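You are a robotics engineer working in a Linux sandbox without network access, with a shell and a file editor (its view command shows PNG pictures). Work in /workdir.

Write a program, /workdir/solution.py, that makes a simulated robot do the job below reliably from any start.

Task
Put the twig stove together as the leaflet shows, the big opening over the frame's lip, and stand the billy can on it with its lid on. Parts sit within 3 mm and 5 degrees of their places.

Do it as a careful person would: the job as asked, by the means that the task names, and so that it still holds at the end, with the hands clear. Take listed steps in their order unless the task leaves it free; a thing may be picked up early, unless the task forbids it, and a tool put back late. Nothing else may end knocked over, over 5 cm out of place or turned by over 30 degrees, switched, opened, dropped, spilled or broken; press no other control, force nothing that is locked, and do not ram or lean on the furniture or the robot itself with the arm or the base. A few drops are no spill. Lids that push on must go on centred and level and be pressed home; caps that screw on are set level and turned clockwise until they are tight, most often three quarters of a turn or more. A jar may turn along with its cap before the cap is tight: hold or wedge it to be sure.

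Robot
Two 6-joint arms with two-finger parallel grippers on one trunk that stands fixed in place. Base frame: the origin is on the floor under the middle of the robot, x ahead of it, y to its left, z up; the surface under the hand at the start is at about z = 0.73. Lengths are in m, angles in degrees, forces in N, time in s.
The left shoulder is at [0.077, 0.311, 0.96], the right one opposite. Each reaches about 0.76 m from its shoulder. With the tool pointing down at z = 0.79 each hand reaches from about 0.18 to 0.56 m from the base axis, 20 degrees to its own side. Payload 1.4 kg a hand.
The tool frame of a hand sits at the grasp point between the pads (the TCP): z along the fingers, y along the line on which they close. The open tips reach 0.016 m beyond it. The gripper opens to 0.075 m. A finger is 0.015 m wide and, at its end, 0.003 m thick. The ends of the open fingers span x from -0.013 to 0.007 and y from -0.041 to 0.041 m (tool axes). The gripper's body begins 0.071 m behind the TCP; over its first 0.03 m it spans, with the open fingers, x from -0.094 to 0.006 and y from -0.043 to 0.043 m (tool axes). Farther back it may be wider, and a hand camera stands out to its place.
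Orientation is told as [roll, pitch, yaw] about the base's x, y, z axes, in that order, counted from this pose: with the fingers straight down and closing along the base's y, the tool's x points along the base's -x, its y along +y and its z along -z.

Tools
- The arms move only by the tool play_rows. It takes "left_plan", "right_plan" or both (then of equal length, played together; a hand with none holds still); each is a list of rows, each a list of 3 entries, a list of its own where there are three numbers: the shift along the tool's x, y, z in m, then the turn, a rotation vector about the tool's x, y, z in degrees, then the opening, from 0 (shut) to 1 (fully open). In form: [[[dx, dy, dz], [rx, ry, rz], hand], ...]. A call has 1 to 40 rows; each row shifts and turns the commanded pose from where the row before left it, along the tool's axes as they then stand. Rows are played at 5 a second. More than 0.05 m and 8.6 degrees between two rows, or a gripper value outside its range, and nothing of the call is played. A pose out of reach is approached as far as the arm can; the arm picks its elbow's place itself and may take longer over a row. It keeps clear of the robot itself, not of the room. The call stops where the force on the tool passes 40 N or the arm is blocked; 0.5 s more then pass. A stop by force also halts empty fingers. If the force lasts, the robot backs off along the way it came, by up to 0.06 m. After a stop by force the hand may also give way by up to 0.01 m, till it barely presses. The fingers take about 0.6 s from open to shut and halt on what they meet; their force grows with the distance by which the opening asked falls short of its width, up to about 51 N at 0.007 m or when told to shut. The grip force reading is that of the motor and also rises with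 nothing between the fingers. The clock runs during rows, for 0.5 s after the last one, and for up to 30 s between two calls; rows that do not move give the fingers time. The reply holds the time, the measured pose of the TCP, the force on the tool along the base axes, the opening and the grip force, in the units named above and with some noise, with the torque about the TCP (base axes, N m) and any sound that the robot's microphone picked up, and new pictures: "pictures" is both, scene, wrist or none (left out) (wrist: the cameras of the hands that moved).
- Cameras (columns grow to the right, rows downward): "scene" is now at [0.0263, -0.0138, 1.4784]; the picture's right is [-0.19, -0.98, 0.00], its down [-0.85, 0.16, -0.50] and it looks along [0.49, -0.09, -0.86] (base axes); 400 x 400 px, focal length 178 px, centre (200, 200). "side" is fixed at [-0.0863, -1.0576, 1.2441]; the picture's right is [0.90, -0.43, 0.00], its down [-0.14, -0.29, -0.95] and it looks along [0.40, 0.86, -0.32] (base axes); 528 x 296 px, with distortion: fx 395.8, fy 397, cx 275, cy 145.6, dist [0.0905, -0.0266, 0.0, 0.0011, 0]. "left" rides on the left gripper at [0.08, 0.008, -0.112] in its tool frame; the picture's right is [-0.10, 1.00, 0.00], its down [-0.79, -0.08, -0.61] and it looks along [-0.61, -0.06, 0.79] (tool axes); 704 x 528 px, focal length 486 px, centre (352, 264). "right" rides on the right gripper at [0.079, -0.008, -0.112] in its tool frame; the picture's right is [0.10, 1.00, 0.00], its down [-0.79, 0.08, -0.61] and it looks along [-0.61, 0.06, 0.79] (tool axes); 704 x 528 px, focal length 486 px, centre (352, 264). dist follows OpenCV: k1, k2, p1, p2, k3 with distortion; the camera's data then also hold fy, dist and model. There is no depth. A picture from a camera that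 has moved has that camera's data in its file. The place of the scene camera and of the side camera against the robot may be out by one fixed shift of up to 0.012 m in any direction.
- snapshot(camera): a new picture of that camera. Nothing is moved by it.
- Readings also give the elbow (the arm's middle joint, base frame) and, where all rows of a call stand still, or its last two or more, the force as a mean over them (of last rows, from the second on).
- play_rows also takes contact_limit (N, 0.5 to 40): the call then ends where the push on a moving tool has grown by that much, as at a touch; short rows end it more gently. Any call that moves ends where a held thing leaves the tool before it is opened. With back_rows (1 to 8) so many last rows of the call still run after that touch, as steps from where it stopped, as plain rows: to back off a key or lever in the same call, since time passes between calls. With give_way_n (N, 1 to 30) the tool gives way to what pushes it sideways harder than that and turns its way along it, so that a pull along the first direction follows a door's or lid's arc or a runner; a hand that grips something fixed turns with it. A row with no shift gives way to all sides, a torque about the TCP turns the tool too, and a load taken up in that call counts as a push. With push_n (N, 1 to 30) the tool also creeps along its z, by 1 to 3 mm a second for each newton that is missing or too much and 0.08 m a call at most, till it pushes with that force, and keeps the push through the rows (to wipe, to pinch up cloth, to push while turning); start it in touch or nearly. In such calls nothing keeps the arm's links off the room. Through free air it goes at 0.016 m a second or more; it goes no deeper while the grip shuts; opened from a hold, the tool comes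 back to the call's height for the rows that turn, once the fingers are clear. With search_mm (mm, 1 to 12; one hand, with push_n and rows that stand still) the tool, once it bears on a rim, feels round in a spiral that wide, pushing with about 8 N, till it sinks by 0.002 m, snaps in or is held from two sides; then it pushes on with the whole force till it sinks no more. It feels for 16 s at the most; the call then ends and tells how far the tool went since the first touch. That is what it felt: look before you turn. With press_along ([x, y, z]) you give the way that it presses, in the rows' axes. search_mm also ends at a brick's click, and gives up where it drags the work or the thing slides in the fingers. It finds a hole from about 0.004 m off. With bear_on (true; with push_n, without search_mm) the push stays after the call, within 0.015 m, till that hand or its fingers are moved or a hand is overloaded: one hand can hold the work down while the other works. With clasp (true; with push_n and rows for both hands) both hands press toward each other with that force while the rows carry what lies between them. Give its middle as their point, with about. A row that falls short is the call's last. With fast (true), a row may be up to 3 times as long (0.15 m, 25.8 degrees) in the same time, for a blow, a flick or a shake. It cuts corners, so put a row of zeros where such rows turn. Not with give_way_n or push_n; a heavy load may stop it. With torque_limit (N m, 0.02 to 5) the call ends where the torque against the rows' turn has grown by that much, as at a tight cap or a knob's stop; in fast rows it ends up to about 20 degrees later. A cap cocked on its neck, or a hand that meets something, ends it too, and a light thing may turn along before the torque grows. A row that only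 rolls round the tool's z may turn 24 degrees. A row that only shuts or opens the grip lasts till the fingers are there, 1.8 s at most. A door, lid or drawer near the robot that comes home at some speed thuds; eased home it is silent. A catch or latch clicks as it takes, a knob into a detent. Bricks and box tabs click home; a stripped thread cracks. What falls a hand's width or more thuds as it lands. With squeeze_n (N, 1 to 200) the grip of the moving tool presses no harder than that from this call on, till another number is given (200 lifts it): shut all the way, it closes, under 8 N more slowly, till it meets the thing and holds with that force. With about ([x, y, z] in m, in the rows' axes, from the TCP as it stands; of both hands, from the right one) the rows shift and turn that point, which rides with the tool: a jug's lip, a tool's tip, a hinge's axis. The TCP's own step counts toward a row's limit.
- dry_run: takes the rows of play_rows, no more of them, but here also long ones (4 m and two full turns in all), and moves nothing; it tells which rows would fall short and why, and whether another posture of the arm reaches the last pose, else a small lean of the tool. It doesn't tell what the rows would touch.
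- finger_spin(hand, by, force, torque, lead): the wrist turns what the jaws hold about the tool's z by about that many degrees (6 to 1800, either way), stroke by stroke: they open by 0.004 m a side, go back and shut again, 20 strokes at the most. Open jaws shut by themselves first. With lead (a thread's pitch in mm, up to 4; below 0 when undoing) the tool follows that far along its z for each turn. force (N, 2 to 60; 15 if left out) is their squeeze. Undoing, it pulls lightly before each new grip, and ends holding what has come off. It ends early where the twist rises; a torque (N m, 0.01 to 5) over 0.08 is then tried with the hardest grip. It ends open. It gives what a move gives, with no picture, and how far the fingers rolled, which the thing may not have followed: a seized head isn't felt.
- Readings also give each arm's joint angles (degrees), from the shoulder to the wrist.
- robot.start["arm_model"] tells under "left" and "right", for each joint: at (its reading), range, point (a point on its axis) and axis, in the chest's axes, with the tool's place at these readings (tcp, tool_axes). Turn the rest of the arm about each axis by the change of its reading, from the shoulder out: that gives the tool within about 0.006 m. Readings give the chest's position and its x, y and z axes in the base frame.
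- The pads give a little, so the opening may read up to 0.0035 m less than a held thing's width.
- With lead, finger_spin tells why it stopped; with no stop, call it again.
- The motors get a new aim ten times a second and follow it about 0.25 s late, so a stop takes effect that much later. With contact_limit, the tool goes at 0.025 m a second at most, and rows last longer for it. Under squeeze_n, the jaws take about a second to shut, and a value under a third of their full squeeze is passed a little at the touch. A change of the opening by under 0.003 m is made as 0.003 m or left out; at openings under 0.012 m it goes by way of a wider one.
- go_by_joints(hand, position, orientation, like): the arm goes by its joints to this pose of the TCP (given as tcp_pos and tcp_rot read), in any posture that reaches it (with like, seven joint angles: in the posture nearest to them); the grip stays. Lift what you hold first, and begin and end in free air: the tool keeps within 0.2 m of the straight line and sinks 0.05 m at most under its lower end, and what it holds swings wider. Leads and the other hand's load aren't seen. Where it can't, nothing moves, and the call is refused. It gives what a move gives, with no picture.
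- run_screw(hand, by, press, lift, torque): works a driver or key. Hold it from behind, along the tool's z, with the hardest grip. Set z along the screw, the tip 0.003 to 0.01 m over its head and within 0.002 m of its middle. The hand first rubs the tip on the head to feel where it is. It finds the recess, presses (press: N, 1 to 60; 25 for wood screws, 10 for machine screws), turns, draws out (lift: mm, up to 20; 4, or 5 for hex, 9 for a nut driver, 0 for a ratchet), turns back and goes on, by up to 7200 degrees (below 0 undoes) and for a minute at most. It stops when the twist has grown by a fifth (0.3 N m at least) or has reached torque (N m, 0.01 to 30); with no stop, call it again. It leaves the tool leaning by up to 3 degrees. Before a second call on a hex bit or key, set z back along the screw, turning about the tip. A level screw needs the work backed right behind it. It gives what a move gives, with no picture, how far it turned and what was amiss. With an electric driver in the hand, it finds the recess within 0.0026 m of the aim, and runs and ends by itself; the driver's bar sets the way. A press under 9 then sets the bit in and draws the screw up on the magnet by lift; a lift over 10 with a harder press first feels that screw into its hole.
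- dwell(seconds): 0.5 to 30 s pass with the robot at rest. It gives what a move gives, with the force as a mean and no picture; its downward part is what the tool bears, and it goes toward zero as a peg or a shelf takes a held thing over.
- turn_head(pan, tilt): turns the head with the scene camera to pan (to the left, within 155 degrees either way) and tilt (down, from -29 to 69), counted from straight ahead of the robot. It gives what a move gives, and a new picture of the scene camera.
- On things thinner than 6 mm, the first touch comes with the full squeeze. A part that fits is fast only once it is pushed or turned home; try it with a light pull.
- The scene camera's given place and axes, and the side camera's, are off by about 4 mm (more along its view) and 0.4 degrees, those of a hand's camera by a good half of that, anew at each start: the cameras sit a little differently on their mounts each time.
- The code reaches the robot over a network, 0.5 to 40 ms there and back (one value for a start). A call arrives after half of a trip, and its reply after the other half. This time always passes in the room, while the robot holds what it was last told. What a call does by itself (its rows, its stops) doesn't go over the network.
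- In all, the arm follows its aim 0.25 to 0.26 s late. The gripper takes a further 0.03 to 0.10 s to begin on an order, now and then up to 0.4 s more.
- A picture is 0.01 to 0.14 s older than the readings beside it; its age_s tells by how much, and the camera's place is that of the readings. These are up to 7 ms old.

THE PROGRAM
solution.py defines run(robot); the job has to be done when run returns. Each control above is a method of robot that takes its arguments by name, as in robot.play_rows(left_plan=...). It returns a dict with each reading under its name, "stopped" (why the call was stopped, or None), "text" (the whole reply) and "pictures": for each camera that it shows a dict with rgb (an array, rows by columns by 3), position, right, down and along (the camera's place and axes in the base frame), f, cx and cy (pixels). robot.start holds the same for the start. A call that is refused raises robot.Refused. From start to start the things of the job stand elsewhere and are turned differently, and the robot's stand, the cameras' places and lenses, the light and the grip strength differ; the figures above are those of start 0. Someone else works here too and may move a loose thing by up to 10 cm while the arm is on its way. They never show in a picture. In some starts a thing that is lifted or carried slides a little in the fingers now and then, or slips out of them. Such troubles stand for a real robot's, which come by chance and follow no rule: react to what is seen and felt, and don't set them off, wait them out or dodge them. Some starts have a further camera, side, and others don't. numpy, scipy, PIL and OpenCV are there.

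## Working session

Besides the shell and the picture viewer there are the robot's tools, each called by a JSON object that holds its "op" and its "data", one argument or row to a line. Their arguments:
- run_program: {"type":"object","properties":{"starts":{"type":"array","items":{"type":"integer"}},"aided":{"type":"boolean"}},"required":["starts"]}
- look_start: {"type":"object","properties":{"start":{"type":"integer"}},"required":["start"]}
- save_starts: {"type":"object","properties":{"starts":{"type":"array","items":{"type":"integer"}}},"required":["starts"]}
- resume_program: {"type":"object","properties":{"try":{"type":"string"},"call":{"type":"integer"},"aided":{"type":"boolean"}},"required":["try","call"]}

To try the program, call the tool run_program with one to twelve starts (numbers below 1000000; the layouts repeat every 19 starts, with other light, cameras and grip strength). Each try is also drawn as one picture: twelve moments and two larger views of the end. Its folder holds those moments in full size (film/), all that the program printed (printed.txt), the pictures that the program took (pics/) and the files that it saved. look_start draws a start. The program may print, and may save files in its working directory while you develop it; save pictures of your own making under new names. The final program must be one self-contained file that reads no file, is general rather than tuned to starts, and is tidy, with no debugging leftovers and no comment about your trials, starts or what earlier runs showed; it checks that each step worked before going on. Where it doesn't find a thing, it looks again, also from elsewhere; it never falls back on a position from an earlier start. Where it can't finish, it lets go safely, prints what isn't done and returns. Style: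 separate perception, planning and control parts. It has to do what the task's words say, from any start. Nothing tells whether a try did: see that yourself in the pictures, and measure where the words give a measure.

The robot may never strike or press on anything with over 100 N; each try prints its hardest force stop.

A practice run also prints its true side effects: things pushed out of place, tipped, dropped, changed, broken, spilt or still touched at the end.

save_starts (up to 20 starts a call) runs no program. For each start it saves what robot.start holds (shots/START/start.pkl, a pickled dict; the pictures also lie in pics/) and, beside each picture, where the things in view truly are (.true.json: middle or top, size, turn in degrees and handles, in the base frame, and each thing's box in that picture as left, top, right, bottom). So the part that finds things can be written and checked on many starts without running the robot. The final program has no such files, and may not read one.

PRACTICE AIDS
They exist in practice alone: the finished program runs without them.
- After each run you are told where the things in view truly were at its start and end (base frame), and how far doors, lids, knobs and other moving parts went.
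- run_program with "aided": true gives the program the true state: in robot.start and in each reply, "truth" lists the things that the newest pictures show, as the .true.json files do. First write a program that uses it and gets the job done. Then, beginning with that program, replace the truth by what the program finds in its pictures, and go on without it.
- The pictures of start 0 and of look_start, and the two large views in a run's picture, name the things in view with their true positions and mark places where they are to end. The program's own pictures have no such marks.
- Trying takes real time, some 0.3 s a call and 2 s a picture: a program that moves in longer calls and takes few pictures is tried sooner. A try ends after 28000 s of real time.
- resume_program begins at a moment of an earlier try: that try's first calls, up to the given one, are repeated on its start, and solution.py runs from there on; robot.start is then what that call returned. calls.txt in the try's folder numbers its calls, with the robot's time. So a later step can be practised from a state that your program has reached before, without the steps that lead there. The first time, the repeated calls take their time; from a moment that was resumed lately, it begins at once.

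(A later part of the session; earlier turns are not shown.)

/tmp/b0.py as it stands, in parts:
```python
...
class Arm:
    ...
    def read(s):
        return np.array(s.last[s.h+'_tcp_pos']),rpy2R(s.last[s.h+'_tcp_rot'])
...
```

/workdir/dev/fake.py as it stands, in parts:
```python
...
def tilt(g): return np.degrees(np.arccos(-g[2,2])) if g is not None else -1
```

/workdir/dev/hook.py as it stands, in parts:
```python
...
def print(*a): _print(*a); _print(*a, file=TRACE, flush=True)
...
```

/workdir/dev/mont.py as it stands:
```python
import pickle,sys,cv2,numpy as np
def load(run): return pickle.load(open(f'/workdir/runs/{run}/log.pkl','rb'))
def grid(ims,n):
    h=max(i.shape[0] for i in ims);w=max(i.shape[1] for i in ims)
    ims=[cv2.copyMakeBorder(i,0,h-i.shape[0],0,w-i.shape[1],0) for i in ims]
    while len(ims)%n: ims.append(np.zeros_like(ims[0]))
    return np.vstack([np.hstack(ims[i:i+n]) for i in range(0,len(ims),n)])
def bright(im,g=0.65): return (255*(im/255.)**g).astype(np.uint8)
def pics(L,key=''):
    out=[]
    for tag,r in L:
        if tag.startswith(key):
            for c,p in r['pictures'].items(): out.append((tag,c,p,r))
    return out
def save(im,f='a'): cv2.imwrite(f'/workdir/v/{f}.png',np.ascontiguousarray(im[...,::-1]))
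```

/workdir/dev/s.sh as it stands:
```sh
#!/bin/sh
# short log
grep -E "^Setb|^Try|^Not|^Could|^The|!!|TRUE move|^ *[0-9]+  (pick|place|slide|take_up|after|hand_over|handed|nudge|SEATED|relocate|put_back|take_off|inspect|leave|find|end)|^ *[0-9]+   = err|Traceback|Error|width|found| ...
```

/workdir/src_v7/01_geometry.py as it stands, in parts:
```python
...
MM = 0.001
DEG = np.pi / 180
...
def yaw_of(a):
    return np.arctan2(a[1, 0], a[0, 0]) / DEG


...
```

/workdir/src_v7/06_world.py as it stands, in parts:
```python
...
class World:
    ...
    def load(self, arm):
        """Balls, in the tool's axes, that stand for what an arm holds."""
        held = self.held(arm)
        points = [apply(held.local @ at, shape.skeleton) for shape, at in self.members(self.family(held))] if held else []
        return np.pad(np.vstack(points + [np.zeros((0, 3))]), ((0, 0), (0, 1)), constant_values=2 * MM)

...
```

```bash
cd /workdir/dev; grep -n "does not go down" /workdir/runs/032_start53/trace.txt | head; awk '/place .* feed plate/{c++} c==1' /workdir/runs/032_start53/trace.txt | cut -c1-200 | head -70
```

```text
300:Setback: the feed plate does not go down.
333:Setback: the feed plate does not go down.
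366:Setback: the feed plate does not go down.
399:Setback: the feed plate does not go down.
432:Setback: the feed plate does not go down.
1381  place right feed plate  at[  0. -52.  12.]
1381   hover right tilt43 100.0 0.0
1405   #79 l frame*:0.84n1315 d1.3,0.1 | frame:0.88n463 d0.8,0.1 | plate:0.91n240 d2.4,0.2 | lid:0.63n107 d0.6,0.0 | rest*:0.92n132 d0.1,0.0
1405   = err [ -0.4  -3.6 121.3] [-0.2 -0.5  0.3] TRUE [ -1.5  -4.9 122. ] yaw 0 tilt 1 
1405   align right feed plate frame at[  0. -52.  12.] 88.0
1410    settle 3 moves -> 1.3
1414    #80 l frame*:0.83n1229 d0.2,0.0 | frame:0.88n457 d0.3,0.1 | plate:0.95n242 d0.1,0.1 | lid:0.65n106 d0.8,0.0 | rest*:0.94n133 d0.1,0.0
1414    = err [ -0.5   0.5 100.2] [ 0.3  0.4 -0.1] TRUE [ -0.6   0.  101. ] yaw -1 tilt 1 
1420    settle 4 moves -> 0.5
1424   sink from [ 0.6  0.2 92.3] to 80: 0.9,-0.0,86.6/-0.7 0.2,-0.5,81.6/-0.7 0.4,-0.1,81.6/2.2 0.4,-0.3,78.8/2.2
1424   seat right feed plate  at[  0. -52.  12.]
1436    sink from [ 0.4 -0.3 78.8] to 3: 0.3,-0.6,54.8/-4.0 0.8,-0.5,40.8/2.1 -0.1,-1.6,20.2/1.4 -0.4,0.3,12.5/12.6 -1.9,-1.5,11.6/22.7
1441    #81 l frame*:0.87n803 d0.4,0.0 | frame:0.87n404 d0.4,0.0 | plate:0.93n203 d3.4,0.2 | lid:0.63n110 d0.5,0.0 | can:0.69n31 d0.0,0.0 | rest*:0.93n136 d0.0,0.0
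1441    = err [-1.1 -0.2 14.8] [-0.1  0.7  0. ] TRUE [-0.6  0.  15. ] yaw 0 tilt 1 
1447    sink from [-1.1 -0.2 14.8] to 3: -1.0,-0.4,15.2/13.7 -1.0,-0.5,14.1/26.5
1451    #82 l frame*:0.87n814 d0.2,0.0 | frame:0.87n404 d0.2,0.0 | plate:0.95n211 d0.5,0.1 | lid:0.66n109 d0.1,0.0 | can:0.43/0.59n35 (-0.0) | rest*:0.96n138 d0.0,0.0
1451    = err [-1.  -0.2 14.5] [-0.1  0.7  0.1] TRUE [-0.6  0.  15. ] yaw 0 tilt 1 
1458    sink from [-1.  -0.2 14.5] to 3: -0.5,0.0,15.9/14.5 -0.8,0.3,14.6/27.7
1465    #83 l frame*:0.88n821 d0.2,0.0 | frame:0.87n425 d0.2,0.0 | plate:0.96n211 d0.1,0.1 | lid:0.68n110 d0.2,0.1 | can:0.64n35 d0.8,4.9 | rest*:0.93n139 d0.8,0.1
1465    = err [-0.7  0.1 14.7] [-0.1  0.2  0. ] TRUE [-0.6  0.  15. ] yaw 0 tilt 0 
1472    sink from [-0.7  0.1 14.7] to 3: -0.8,-0.2,15.6/14.2 -1.0,0.5,14.8/27.5
1478    #84 l frame*:0.88n822 d0.3,0.0 | frame:0.89n422 d0.4,0.1 | plate:0.94n211 d0.4,0.1 | lid:0.65n111 d1.1,0.1 | can:0.60/0.52n34 d0.0,0.0 | rest*:0.92n141 d0.1,0.0
1478    = err [-0.8  0.2 14.6] [-0.   0.3 -0. ] TRUE [-0.6  0.  15. ] yaw 0 tilt 0 
1485    sink from [-0.8  0.2 14.6] to 3: -0.6,-0.0,15.4/14.0 -1.2,-0.0,14.9/27.5
1490    #85 l frame*:0.87n812 d0.3,0.0 | frame:0.86n418 d0.3,0.1 | plate:0.95n211 d0.1,0.1 | lid:0.65n113 d0.8,0.1 | rest*:0.97n141 d0.0,0.0
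1490    = err [-1.1 -0.1 15.2] [-0.1  0.2  0. ] TRUE [-0.  0. 15.] yaw 0 tilt 0 
1497    sink from [-1.1 -0.1 15.2] to 3: -0.5,0.3,15.9/14.5 -1.0,0.1,14.9/27.9
1500    #86 l frame*:0.88n811 d0.0,0.0 | frame:0.89n418 d0.2,0.1 | plate:0.96n211 d0.1,0.1 | lid:0.67n113 d0.4,0.0 | can:0.52/0.55n29 d0.0,0.0 | rest*:0.90n140 d0.0,0.0
1500    = err [-0.9 -0.  15.1] [-0.   0.2  0. ] TRUE [-0.  0. 15.] yaw 0 tilt 0 
1508    sink from [-0.9 -0.  15.1] to 3: -0.5,0.4,16.2/14.8 -0.6,0.5,15.4/28.8
1511    #87 l frame*:0.87n810 d0.0,0.0 | frame:0.87n419 d0.2,0.0 | plate:0.96n211 d0.5,0.1 | lid:0.66n113 d0.2,0.0 | can:0.55/0.56n31 d0.0,0.0 | rest*:0.95n140 d0.0,0.0
1511    = err [-0.6  0.1 15.2] [ 0.1  0.  -0. ] TRUE [-0.  0. 15.] yaw 0 tilt 0 
Setback: the feed plate does not go down.
```

```bash
cd /workdir/dev; cat lib.py | head -30; cat > t1.py <<'E'
from lib import *
L,M=mont.load('032_start59')
import collections
R={r['n']:r for r in L if 'n' in r}
ns=[n for n,r in R.items() if 1498<r['t']<1514]
print(ns)
for m in M:
    if m['pic'] in range(ns[0]-1,ns[0]+2) and m['side']=='left':
        r=m['reply'];print(m['pic'],'aim',(m['aim']/DEG).round(1),'cmd',(m['c1']/DEG).round(1),'q',(m['q1']/DEG).round(1),r['left_contact_force'])
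E
python3 t1.py; awk '$1>=1884 && $1<=2089' /workdir/runs/032_start59/trace.txt | grep -v '#' | cut -c1-220 | head -70
```

```text
import glob,sys,time,pickle
sys.path.insert(0,'/workdir/dev')
import mont
for _f in sorted(glob.glob('/workdir/src/0*.py')): exec(compile(open(_f).read(),_f,'exec'))
np.set_printoptions(suppress=True,precision=3,linewidth=170)
def rd(r,h): return pose(Rotation.from_euler('xyz',r[h+'_tcp_rot'],degrees=True).as_matrix(),r[h+'_tcp_pos'])@TOOL_DOWN
def overlay(pic,free,items,s=2,blocked=lambda p:np.zeros(len(p),bool)):
    im=cv2.resize(mont.bright(pic['rgb']),None,fx=s,fy=s,interpolation=cv2.INTER_CUBIC)
    for place,members in items:
        e=visible_edges(pic,free,place,members,blocked)
        for u,k in zip(e.pixels,e.normals):
            t=np.array([-k[1],k[0]]);a=((u+t+.5)*s-.5)*16;b=((u-t+.5)*s-.5)*16
            cv2.line(im,tuple(map(int,a)),tuple(map(int,b)),(255,0,0),1,cv2.LINE_AA,4)
    return im
OFF={'stove frame':(0,-.018),'billy can':(.0205,0),'feed plate':(0,-.0769)}
def truth_pose(t): 
    return on_bench(*t['centre'][:2],t['yaw'])@shift(*(-np.array(OFF.get(t['name'],(0,0)))))
I4=np.eye(4)
GROUP={'stove frame':[(FRAME,I4)],'fire grate':[(GRATE,I4)],'billy can':[(CAN,I4)],'billy lid':[(LID,I4)],
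 'plate holder':[(RACK,I4)]+[(VENT_PLATE if k else FEED_PLATE,RACK_SLOTS[k]) for k in range(4)],'bar rest':[(REST,I4)]+[(BAR,s) for s in REST_SLOTS]}
[111, 112]
110 aim [-40.1  58.5  40.9  44.8  47.9  46.8] cmd [-39.9  59.1  42.1  43.6  47.6  46.7] q [-40.1  58.5  40.4  45.6  47.8  47. ] [-0.1, 1.4, -2.5]
110 aim [-40.1  58.5  40.9  44.8  47.9  46.8] cmd [-40.   59.5  42.3  43.3  47.7  46.5] q [-40.1  58.3  41.6  44.1  47.8  46.2] [0.4, -0.1, -2.1]
110 aim [-40.1  58.5  40.9  44.8  47.9  46.8] cmd [-40.   60.3  41.1  44.4  47.8  47.3] q [-40.1  58.7  40.7  45.   47.8  46.9] [0.2, -1.2, -1.5]
110 aim [-40.1  58.4  42.5  43.3  47.9  46.8] cmd [-40.   58.7  43.7  42.   47.9  47.1] q [-40.1  58.2  43.3  42.7  47.8  46.9] [0.5, -2.0, -2.5]
110 aim [-40.1  58.3  43.7  42.1  47.9  46.8] cmd [-40.1  60.1  44.8  40.9  48.   47.1] q [-40.1  58.2  44.6  41.3  47.9  46.9] [0.4, -1.2, -1.9]
110 aim [-40.1  58.6  48.3  37.3  47.9  46.8] cmd [-40.   60.5  49.2  36.2  47.8  47. ] q [-40.2  58.5  49.4  36.2  47.9  46.9] [-0.9, 1.6, -1.8]
110 aim [-40.1  59.4  51.4  33.4  47.9  46.8] cmd [-40.   61.5  52.1  32.4  47.8  46.9] q [-40.2  59.5  51.   33.6  47.9  46.9] [0.5, -0.7, -1.7]
110 aim [-40.1  60.5  53.8  29.8  47.9  46.8] cmd [-39.9  62.5  54.7  28.8  47.7  46.8] q [-40.2  60.6  53.5  30.1  47.9  47. ] [-0.6, -0.1, -1.0]
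110 aim [-40.1  61.9  55.5  26.8  47.9  46.8] cmd [-39.9  63.8  56.4  25.8  47.7  46.7] q [-40.3  61.2  55.7  26.8  48.2  46.6] [-0.9, -1.3, 1.9]
110 aim [-40.1  62.3  55.8  26.1  47.9  46.8] cmd [-39.7  64.4  56.3  25.6  47.3  47.1] q [-40.3  61.2  55.7  26.8  48.1  46.7] [-2.7, -0.7, 1.9]
110 aim [-40.1  62.7  56.1  25.4  47.9  46.8] cmd [-39.5  65.   56.4  25.3  47.2  47.2] q [-40.3  61.5  55.1  27.2  48.2  46.7] [-4.0, -0.8, 3.7]
110 aim [-40.1  63.   56.4  24.8  47.9  46.8] cmd [-39.4  65.3  56.6  24.9  47.   47.3] q [-40.3  61.6  55.2  27.1  48.2  46.7] [-5.4, -0.1, 4.1]
111 aim [-40.1  61.9  55.5  26.7  47.9  46.8] cmd [-39.3  64.2  55.7  27.   46.8  47.4] q [-40.3  61.4  55.2  27.1  48.1  46.7] [-4.0, -0.9, 2.8]
111 aim [-40.1  62.4  55.9  25.8  47.9  46.8] cmd [-39.2  64.7  56.   26.4  46.6  47.5] q [-40.2  61.5  55.2  27.2  48.   46.8] [-4.7, 0.3, 3.1]
111 aim [-40.2  62.9  56.3  25.   47.9  46.8] cmd [-39.2  65.2  56.3  25.7  46.6  47.4] q [-40.2  61.6  54.9  27.5  48.   47. ] [-4.9, -1.7, 5.3]
112 aim [-40.1  62.   55.4  26.9  48.   46.9] cmd [-39.1  64.2  55.5  27.6  46.7  47.3] q [-40.1  61.4  55.   27.6  47.6  46.8] [-3.3, 0.0, 0.1]
112 aim [-40.1  62.5  55.8  25.9  48.   46.9] cmd [-39.3  64.8  55.8  26.8  47.2  47.5] q [-40.1  61.5  55.   27.6  47.6  46.8] [-3.1, 0.9, 3.0]
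112 aim [-40.1  63.   56.2  25.   48.   46.9] cmd [-39.3  65.3  56.2  26.   47.5  47.5] q [-40.2  61.7  54.7  27.8  47.7  47.1] [-4.4, 0.0, 3.3]
1884    = err [-1.  -1.1  6. ] [-0.3 -0.2 -0.2] TRUE [-0.  -0.1  6. ] yaw 0 tilt 1 
1884  put_back left 
1884   place left vent plate  at[ 0. 25.  6.]
1884    hover left tilt55 28.0 0.0
1899     TRUE move of stove frame [-28.   3.   0.] -62.0
1939    = err [ 7.5  0.3 46.8] [-0.3 -3.6  0.5] TRUE [ 3.7 -1.8 83.1] yaw 0 tilt 4 
1939    align left vent plate plate holder at[ 0. 25.  6.] 16.0
1946     settle 3 moves -> 0.3
1947     = err [-2.2 -1.1 24.7] [-0.3 -0.3  0.4] TRUE [-2.2 -1.1 62.1] yaw 0 tilt 3 
1952     settle 3 moves -> 1.3
1954     = err [-0.7  2.7 25.9] [0.2 0.  0.1] TRUE [-0.8  2.8 63.9] yaw -1 tilt 3 
1960     settle 3 moves -> 0.4
1964    sink from [-0.   1.1 20.9] to 8: -0.3,-1.0,14.1/-1.8 0.1,0.1,10.8/-0.1 -0.2,-0.8,3.3/-3.5
1964    seat left vent plate  at[ 0. 25.  6.]
1966     sink from [-0.2 -0.8  3.3] to 3: 0.3,-0.6,0.6/-0.9
1968     = err [ 0.2 -0.3  1.2] [-0.1 -0.1  0.2] TRUE [ 0.  -0.3 39. ] yaw 0 tilt 3 
1972    bed True [ 0.1 -0.   0.1]
1973    = err [-0.1 -0.1  0.4] [ 1.3 -0.3  0.2] TRUE [-0.2 -2.3 39.1] yaw 0 tilt 5 
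1974  pick left vent plate tilt56
1974   grasp left vent plate tilt56
1974    hover left tilt56 30.0 320.0
1978    settle 2 moves -> 0.6
1981    arrive True [1.  1.1 1. ]
1983    width 2.3
1989  place left vent plate  at[52. -0. 12.]
1989   hover left tilt56 100.0 0.0
2029   = err [  3.1  -2.1 114.7] [-0.  -3.7 -1.3] TRUE [ -0.6  -2.6 115. ] yaw -1 tilt 4 
2029   align left vent plate frame at[52. -0. 12.] 88.0
2035    settle 3 moves -> 1.6
2037    = err [ 0.9 -3.3 96.9] [-0.4 -2.2  0. ] TRUE [ 1.2 -1.3 96. ] yaw 0 tilt 2 
2040    !! rebase [-0.2  1.4 -4.   1.  -0.3  0.1]
2044    !! rebase [-0.  -0.7  4.  -1.2  0.2 -0.1]
2044    settle 3 moves -> 9.7
2046    = err [  2.8  -6.1 110.1] [-1.8 -0.6  0. ] TRUE [  4.8  -3.1 110. ] yaw 0 tilt 2 
2055    settle 3 moves -> 2.7
2057    = err [ -0.8   1.7 102.6] [ 0.2 -0.  -0.1] TRUE [  1.4   3.2 102. ] yaw 0 tilt 0 
2062    settle 2 moves -> 0.3
2069   sink from [-0.5  0.2 91.7] to 80: -0.3,-0.6,85.6/-1.1 -0.6,-0.3,84.9/3.2 -0.8,-0.9,81.3/4.6 -0.4,-0.1,71.6/-2.5
2069   seat left vent plate  at[52. -0. 12.]
2079    sink from [-0.4 -0.1 71.6] to 3: -0.5,-1.0,55.3/3.7 -0.7,0.2,34.1/2.5 -0.8,-0.3,14.9/3.3 -0.9,-0.3,2.5/4.4
2081    = err [-0.6 -1.3  2.8] [ 0.1  0.1 -0.2] TRUE [-0.5 -0.3  3. ] yaw 0 tilt 0 
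2087   bed True [-0.1 -0.1  0.3]
2089   = err [-0.2 -0.2 -0.1] [ 0.  -0.2 -0.1] TRUE [-1.4  0.1  0. ] yaw 0 tilt 0 
2089  pick left feed plate tilt20
2089   grasp left feed plate tilt20
2089    hover left tilt20 30.0 320.0
```

```bash
cd /workdir/dev; cat > t2.py <<'E'
from lib import *
import re
for run in sys.argv[1:]:
    L,M=mont.load(run);R=[r for r in L if 'n' in r]
    fr=[p for n,p,l in R[-1]['poses'] if n=='frame'][0]
    t=open(f'/workdir/runs/{run}/trace.txt').read()
    print(run,'frame',(fr[:2,3]/MM).round(),'yaw %.0f'%yaw_of(fr),'pics',len(R),'moves',len(M),'rebase',t.count('!! rebase'),'slides',len(re.findall(r'\d  slide',t)),'setbacks',t.count('Setback'),'takeoff',t.count('take_off'),'time',t.strip().split('\n')[-1].split()[0], 'arms',''.join(x[0] for x in re.findall(r'\d  place (\w+)',t)), 'tilts',re.findall(r'\d  pick .*tilt(\d+)',t)[:12])
E
python3 t2.py 032_start{50,51,52,53,54,55,56,57,58,59,60,61}
```

```text
032_start50 frame [463.  -6.] yaw -84 pics 144 moves 269 rebase 0 slides 1 setbacks 1 takeoff 0 time 1504 arms rlllllllrr tilts ['20', '36', '28', '36', '20', '28', '20', '20', '20', '28']
032_start51 frame [537. -75.] yaw -95 pics 168 moves 337 rebase 0 slides 0 setbacks 0 takeoff 1 time 1651 arms rlrrrrrrrrr tilts ['28', '36', '56', '56', '28', '43', '28', '36', '28', '28', '36']
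032_start52 frame [471.   1.] yaw -88 pics 144 moves 275 rebase 0 slides 2 setbacks 2 takeoff 0 time 1548 arms rllllrlrlr tilts ['20', '43', '43', '20', '20', '50', '20', '20', '20', '28']
032_start53 frame [617. -42.] yaw -118 pics 351 moves 873 rebase 0 slides 3 setbacks 15 takeoff 3 time 3490 arms rllrlrrrrrrrrrrrrrrrrr tilts ['36', '56', '56', '56', '43', '50', '43', '43', '43', '43', '43', '56']
032_start54 frame [555.  65.] yaw 110 pics 283 moves 656 rebase 0 slides 9 setbacks 5 takeoff 2 time 2757 arms rrlllllllrlllllll tilts ['36', '36', '28', '56', '28', '50', '43', '43', '28', '50', '43', '36']
032_start55 frame [454. -28.] yaw 81 pics 185 moves 333 rebase 0 slides 1 setbacks 6 takeoff 0 time 2510 arms rlllrrrrrr tilts ['10', '20', '20', '28', '28', '20', '20', '10', '20', '20']
032_start56 frame [503.  59.] yaw 99 pics 115 moves 267 rebase 0 slides 2 setbacks 0 takeoff 0 time 1330 arms llllllrrl tilts ['20', '20', '36', '28', '43', '28', '43', '36', '43']
032_start57 frame [485. -21.] yaw 15 pics 146 moves 340 rebase 0 slides 2 setbacks 0 takeoff 0 time 1587 arms rlllrrrrr tilts ['28', '36', '20', '28', '43', '20', '20', '20', '28']
032_start58 frame [515. -29.] yaw -24 pics 125 moves 236 rebase 0 slides 2 setbacks 0 takeoff 0 time 1370 arms rlrrrllrr tilts ['28', '36', '36', '36', '28', '28', '36', '28', '36']
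032_start59 frame [504.  36.] yaw -62 pics 230 moves 612 rebase 5 slides 11 setbacks 6 takeoff 0 time 2585 arms lllllllllllllrr tilts ['36', '36', '36', '43', '28', '56', '56', '56', '20', '28', '20', '36']
032_start60 frame [528.  35.] yaw -113 pics 130 moves 304 rebase 0 slides 2 setbacks 1 takeoff 0 time 1523 arms llrlrrrrrr tilts ['28', '28', '50', '28', '43', '43', '43', '36', '50', '43']
032_start61 frame [500. 107.] yaw 100 pics 118 moves 222 rebase 0 slides 1 setbacks 0 takeoff 0 time 1298 arms lllllllrl tilts ['20', '10', '28', '28', '36', '20', '10', '43', '28']
```

```bash
cd /workdir/dev; ls -t | head -70 | tr '\n' ' '; cat st.py; ls /workdir/shots | tr '\n' ' '
```

```text
t2.py t1.py e.py g3.py hook.py o2.txt o1.txt g2.py g1.py cfg.json s.sh hook2.py rs.py fs.py e8.py w12.py b3.py w11.py w10.py b4.py st.py b2.py b1.py pv.py sr.py mv.py q2.py q1.py p4.py dv.py dry.py p3.py p2.py p1.py m4.py bl.py bt.py t.py id2s.py id2.py l1.py z2.py cal.py id1s.py id1.py m3.py m2.py w9.py w6.py fake.py z1.py f1.py rb.py c1.py ed.py show.py x1.py m1.py w5.py w4.py w8.py w7.py w3.py w2.py w1.py u7.py u6.py u5.py lay.py u4.py """state(run,n): a Builder as it stood at picture n"""
from rb import *
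import kin
class RB: start=ST
def state(run,n):
    L,M=mont.load(run);R={r['n']:r for r in L if 'n' in r};r=R[n];B=Builder(RB);K=B.kit;W=B.world
    for a,q,e,tool,o in zip(W.arms,r['joints'],r['errors'],r['tools'],r['openings']):
        a.errors=e;a.read=q-a.error_at(q);a.correct(0);a.tool.local=inverse(a.pose)@tool;a.opening=o
    first=next(x for x in R.values() if not any(l for _,_,l in x['poses']))
    for t,(_,p,_) in zip(K.things[:6],first['poses']): t.home=p
    B.pilot.patch=Patch([apply(p,t.shape.skeleton)[:,:2] for t,(_,p,_) in zip(K.things[:6],first['poses'])]);B.planner=BenchPlanner(W,B.pilot.patch)
    P={t:p for t,(_,p,_) in zip(K.things,r['poses'])}
    for t in K.things:
        t.lost=False;t.parent,t.local=None,P[t]
    for t in K.things[1:]:
        if t in(K.rack,K.rest): continue
        s=K.step_of(t);c=[(s.base,q) for q in s.seats]+[(t.holder,t.home)]*bool(t.holder)
        for par,q in c:
            if np.linalg.norm((P[par]@q-P[t])[:3,3])<.005:
                t.parent,t.local=par,inverse(P[par])@P[t]
                if par is s.base: B.seats[t]=q
        for a in W.arms:
            if t.parent is None and a.opening==0 and t.shape.distance(apply(inverse(P[t])@a.tool.pose,np.array([[0,0,PAD_MIDDLE]])))[0]<.004: t.parent,t.local=a.tool,inverse(a.tool.pose)@P[t]
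    W.covariance*=0.01
    return B,r
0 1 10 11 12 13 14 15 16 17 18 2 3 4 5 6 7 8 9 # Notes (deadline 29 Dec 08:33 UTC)
```

```bash
cd /workdir/dev; for s in 53 54; do ./s.sh 032_start$s 130 | grep -v "find \|TRUE move\|width" | head -40; done
```

```text
 238  slide frame by right/frame m13 d[-42. -14.] r12
 271  relocate frame 
 316  pick right grate tilt36
 345  place right grate  at[ 0.  0. 12.]
 486   = err [-0.6  0.2  0.6] [-0.1 -0.  -0.1] TRUE [-0.3  0.5  0.2] yaw -1 tilt 0 
 588  slide frame by right/frame m14 d[14.  0.] r-12
 624  relocate frame 
 719  slide frame by right/frame m13 d[  0. -14.] r-48
 769  relocate frame 
 809  pick left vent plate tilt56
 840  place left vent plate  at[-52.   0.  12.]
 881   = err [ -3.6   0.5 119.2] [ 0.2  0.5 -0.1] TRUE [ -2.3   0.9 119. ] yaw 0 tilt 1 
Setback: the vent plate does not go in.
1035  place left vent plate  at[-52.   0.  12.]
1101   = err [ 0.3 -0.   0.2] [ 0.1 -0.2  0.1] TRUE [-0.5  0.3  0. ] yaw 0 tilt 0 
1101  pick right vent plate tilt56
1126  place right vent plate  at[ 0. 52. 12.]
1219   = err [ 0.6 -0.   0.1] [-0.1 -0.1  0. ] TRUE [0.  0.2 0. ] yaw 0 tilt 0 
1219  pick left vent plate tilt56
1250  place left vent plate  at[52. -0. 12.]
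1361   = err [ 0.4 -0.2 -0.2] [ 0.   0.  -0.1] TRUE [-0.6  0.3  0. ] yaw -1 tilt 0 
1361  pick right feed plate tilt43
1381  place right feed plate  at[  0. -52.  12.]
1405   = err [ -0.4  -3.6 121.3] [-0.2 -0.5  0.3] TRUE [ -1.5  -4.9 122. ] yaw 0 tilt 1 
Setback: the feed plate does not go down.
1512  place right feed plate  at[  0. -52.  12.]
1532   = err [  4.3   0.5 116.2] [ 0.6 -1.  -0. ] TRUE [  3.5  -0.4 116. ] yaw 0 tilt 2 
Setback: the feed plate does not go down.
1631  place right feed plate  at[  0. -52.  12.]
1661   = err [  2.1   3.1 121.3] [ 1.  -0.6 -0.4] TRUE [  2.1   2.3 121. ] yaw 0 tilt 2 
Setback: the feed plate does not go down.
1744  place right feed plate  at[  0. -52.  12.]
1772   = err [  1.    2.1 117.3] [ 1.3 -0.7 -0.4] TRUE [ -2.    0.4 117. ] yaw -1 tilt 2 
Setback: the feed plate does not go down.
1869  place right feed plate  at[  0. -52.  12.]
1895   = err [  3.2   3.2 119.3] [ 1.  -0.8  0.1] TRUE [  0.7   1.8 119. ] yaw 0 tilt 2 
Setback: the feed plate does not go down.
1989  place right feed plate  at[  0. -52.  12.]
2069   = err [ 0.2 -0.2  0.1] [-0.1  0.2  0.1] TRUE [ 0.7 -0.4  0. ] yaw 0 tilt 0 
2069  pick right pot bar tilt50
 207  slide plate holder by left/feed plate m13 d[-13.2 -22.5] r0
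 240  relocate plate holder 
 273  slide plate holder by left/feed plate m13 d[-3.6 -9.7] r0
 307  relocate plate holder 
 356  slide frame by left/frame m12 d[-56. -14.] r-36
 394  relocate frame 
 421  slide frame by right/frame m9 d[-42. -42.] r-84
 468  relocate frame 
 485  slide plate holder by left/feed plate m13 d[ -5.6 -13.2] r-1
 507  relocate plate holder 
 530  slide plate holder by left/feed plate m13 d[-2.9 -9.6] r-1
 557  relocate plate holder 
 594  slide frame by left/frame m15 d[-14.   0.] r-24
 635  relocate frame 
 674  pick right grate tilt36
 709  place right grate  at[ 0.  0. 12.]
 716    TEXT t: 413.4 / left_tcp_pos: [0.2753, 0.4154, 0.9944] / left_tcp_rot: [0.9, -2.7, -1.1] / left_contact_force: [0.3, -0.3,
 716    !! stopped in row 8 (right hand): the held thing left the tool; the commanded pose is now the measured one []
Setback: the right arm was stopped (stopped in row 8 (right hand): the held thing left the tool; the commanded pose is now the mea
 718  relocate grate 
 740  pick right grate tilt36
 772  place right grate  at[ 0.  0. 12.]
 847   = err [ 0.5 -0.3  0.6] [ 0.2 -0.   0.3] TRUE [ 0.6 -0.2  0.2] yaw 1 tilt 0 
 861  slide frame by left/frame m16 d[0. 0.] r-24
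 902  relocate frame 
 915  pick left vent plate tilt28
 946  place left vent plate  at[52. -0. 12.]
1067   = err [-0.   0.2  0.2] [0.1 0.1 0. ] TRUE [-0.6 -0.4  0. ] yaw 0 tilt 0 
1069  pick left vent plate tilt56
1094  place left vent plate  at[-52.   0.  12.]
1220   = err [ 0.3 -0.3  0.1] [ 0.   0.1 -0.1] TRUE [ 1.  -0.3  0. ] yaw 0 tilt 0 
1221  pick left vent plate tilt28
1249  place left vent plate  at[ 0. 52. 12.]
1375   = err [-1.2  0.   0.1] [ 0.2  0.5 -0. ] TRUE [-0.5  0.1  0. ] yaw 0 tilt 0 
1375  pick left feed plate tilt50
1398  place left feed plate  at[  0. -52.  12.]
1474   = err [0.8 0.3 0.1] [ 0.1 -0.2 -0.1] TRUE [0.1 0.5 0. ] yaw 0 tilt 0 
1475  pick left pot bar tilt43
1494   TEXT t: 872.2 / left_tcp_pos: [0.4543, 0.1025, 0.7913] / left_tcp_rot: [4.3, -43.7, -105.3] / left_contact_force: [-0.1, -0
1494   !! stopped in row 7 (left hand): the held thing left the tool; the commanded pose is now the measured one []
```

```bash
cd /workdir/dev; cat rb.py; echo ------; cat dry.py; echo -----; cat p4.py | head -50
```

```text
from lib import *
SH={'frame':FRAME,'lid':LID,'billy can':CAN,'plate holder':RACK,'bar rest':REST,'grate':GRATE,'feed plate':FEED_PLATE,'vent plate':VENT_PLATE,'pot bar':BAR}
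NAMES={'frame':'stove frame','grate':'fire grate','lid':'billy lid'}
CEN={'frame':(0,-18,50),'billy can':(20.5,0,34),'grate':(0,0,18.8),'lid':(0,0,15),'pot bar':(0,0,9),'plate holder':(0,0,11),'bar rest':(0,0,7.8)}
def cen(t): return np.array(CEN.get(t.name,(0,0,50)))*MM
ST=pickle.load(open('/workdir/shots/0/start.pkl','rb'))
def rebuild(r):
    pic={**r['pic'],'rgb':cv2.imdecode(r['pic']['rgb'],1)}
    arms=[Arm(h,rd(ST,h),ST['pictures'][h]) for h in(LEFT,RIGHT)];T=[]
    for nm,p,lost in r['poses']:
        t=Thing(nm,SH[nm],None);t.local=p;t.lost=lost;T.append(t)
    W=World(arms,T)
    for k,(a,q,tool) in enumerate(zip(arms,r['joints'],r['tools'])):
        a.joints=q;a.pose=forward(a.side,q).tool;a.tool.local=inverse(a.pose)@tool;a.opening=r.get('openings',[.1,.1])[k]
    arm=arms[r['side']==RIGHT];arm.opening=r['opening'];arm.mount=r['mount'];arm.lens=pic;arm.camera.local=inverse(arm.tool.pose)@r['cam']
    return W,arm,Photo(pic,free_view(pic,arm.mount,arm.opening))
def true_of(r,t):
    c=[x for x in r['truth'] or [] if x['name']==NAMES.get(t.name,t.name)]
    return min(c,key=lambda x:np.linalg.norm(x['centre']-apply(t.pose,cen(t)))) if c else None
------
"""dry.py SEED LAYOUT... : the builder's decisions with a teleporting fitter; SEED>0 moves one thing by 5-10 cm at a random time; LAYOUT>=19: mixed layout"""
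from fake import *
class R: start=pickle.load(open('/workdir/shots/0/start.pkl','rb'))
class Tele:
    def __init__(s,B): s.W=B.world;s.o=[];s.B=B
    def pick(s,arm,part,grip): part.parent,part.local=arm.tool,inverse(grip);s.o.append(f'{part.name[0]}{arm.side[0].upper()}{tilt(grip):.0f}')
    def place(s,arm,part,step,seat):
        m=merits(arm,(step.base.pose@seat@inverse(part.local))[None],[0,step.fitting.depth+HOVER])[0];s.o[-1]+='/%.0f'%m;part.parent,part.local=step.base,seat
    def set_down(s,arm,part,place): part.parent,part.local=None,place;s.o.append('down')
    def slide(s,k): s.o.append('[%s %s d%.0f r%.0f%s]'%(k.thing.name,k.arm.side[0],np.linalg.norm((k.goal-k.thing.pose)[:2,3])/MM,yaw_of(inverse(k.thing.pose)@k.goal),''));k.thing.local=k.goal@shift(*rng.normal(size=2)*2.5*MM)@turn('z',rng.normal()*2)
ALL=[layout(k) for k in range(19)]
def mixed(s):
    r=np.random.default_rng(s);mid=lambda o:np.mean([p[:3,3] for p in o.values()],0)*(1,1,0)
    while True:
        c=mid(ALL[r.integers(19)]);o={}
        for k in ALL[0]:
            l=ALL[r.integers(19)];o[k]=shift(*(c-mid(l)))@l[k]@turn('z',r.normal()*5)
        P={k:apply(p,np.vstack([sh.skeleton@at[:3,:3].T+at[:3,3] for sh,at in ([(SH[k],I4)]+[(BAR,q) for q in REST_SLOTS]*(k=='rest'))]))[:,:2] for k,p in o.items()}
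        if all(cdist(P[a],P[b]).min()>.025 and np.linalg.norm((o[a]-o[b])[:2,3])>.1 for a,b in itertools.combinations(o,2)) and max(p[0,3] for p in o.values())<.67 and o['rack'][0,3]<.57: return o
def setup(s):
    o=ALL[s] if s<19 else mixed(s);B=Builder(R);K=B.kit
    for k,t in dict(frame=K.frame,can=K.can,lid=K.lid,rack=K.rack,rest=K.rest,grate=K.grate).items(): t.local=t.home=o[k];t.lost=False
    for a in B.world.arms: B.world.take_reading(a,forward(a.side,PARKED[a.side]).tool)
    B.pilot.patch=Patch([apply(t.pose,t.shape.skeleton)[:,:2] for t in K.things[:6]],min(t['centre'][1] for t in kin.things(s)['flower head'])-.04 if s<19 else 0)
    B.planner=BenchPlanner(B.world,B.pilot.patch);B.fitter=Tele(B);return B
def disturb(B):
    K=B.kit;t=[K.frame,K.can,K.lid,K.grate,K.frame][rng.integers(5)]
    for _ in range(200*t.on_bench):
        a=rng.uniform(0,7);p=shift(*rng.uniform(.05,.1)*np.array([np.cos(a),np.sin(a)]))@t.pose
        if B.planner.room_for(t,p[None],B.world.scene())[0]>8*MM: B.fitter.o.append(f'<{t.name} to {p[:2,3].round(2)}>');t.local=p;break
if __name__=='__main__':
  seed=int(sys.argv[1])
  for s in map(int,sys.argv[2:]):
    rng=np.random.default_rng(seed*100+s);t0=time.time();B=setup(s);F=B.fitter;when=rng.integers(3) if seed else -1
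    try:
        for n in range(40):
            if n==when: disturb(B)
            if not B.open_steps(): F.o.append('DONE');break
            B.work_on(B.open_steps())
    except Failure as f: F.o.append('FAIL '+str(f))
    print(s,*F.o,'%.0fs'%(time.time()-t0),flush=True)
-----
from dry import *
for s in range(19):
    B=setup(s);sc=B.world.scene();K=B.kit
    m=np.sort(np.r_[tuple(B.planner.picks(a,K.things[9],sc)[1] for a in B.world.arms)])[::-1]
    print(s,sc[K.rack][:2,3].round(2),len(m),m[:15].round().astype(int), 'top9 %.1f'%(m[:9].sum()/9),[round(max(B.planner.picks(a,p,sc)[1].max(initial=0) for a in B.world.arms)) for p in K.things[1:3]+K.things[5:]])
```

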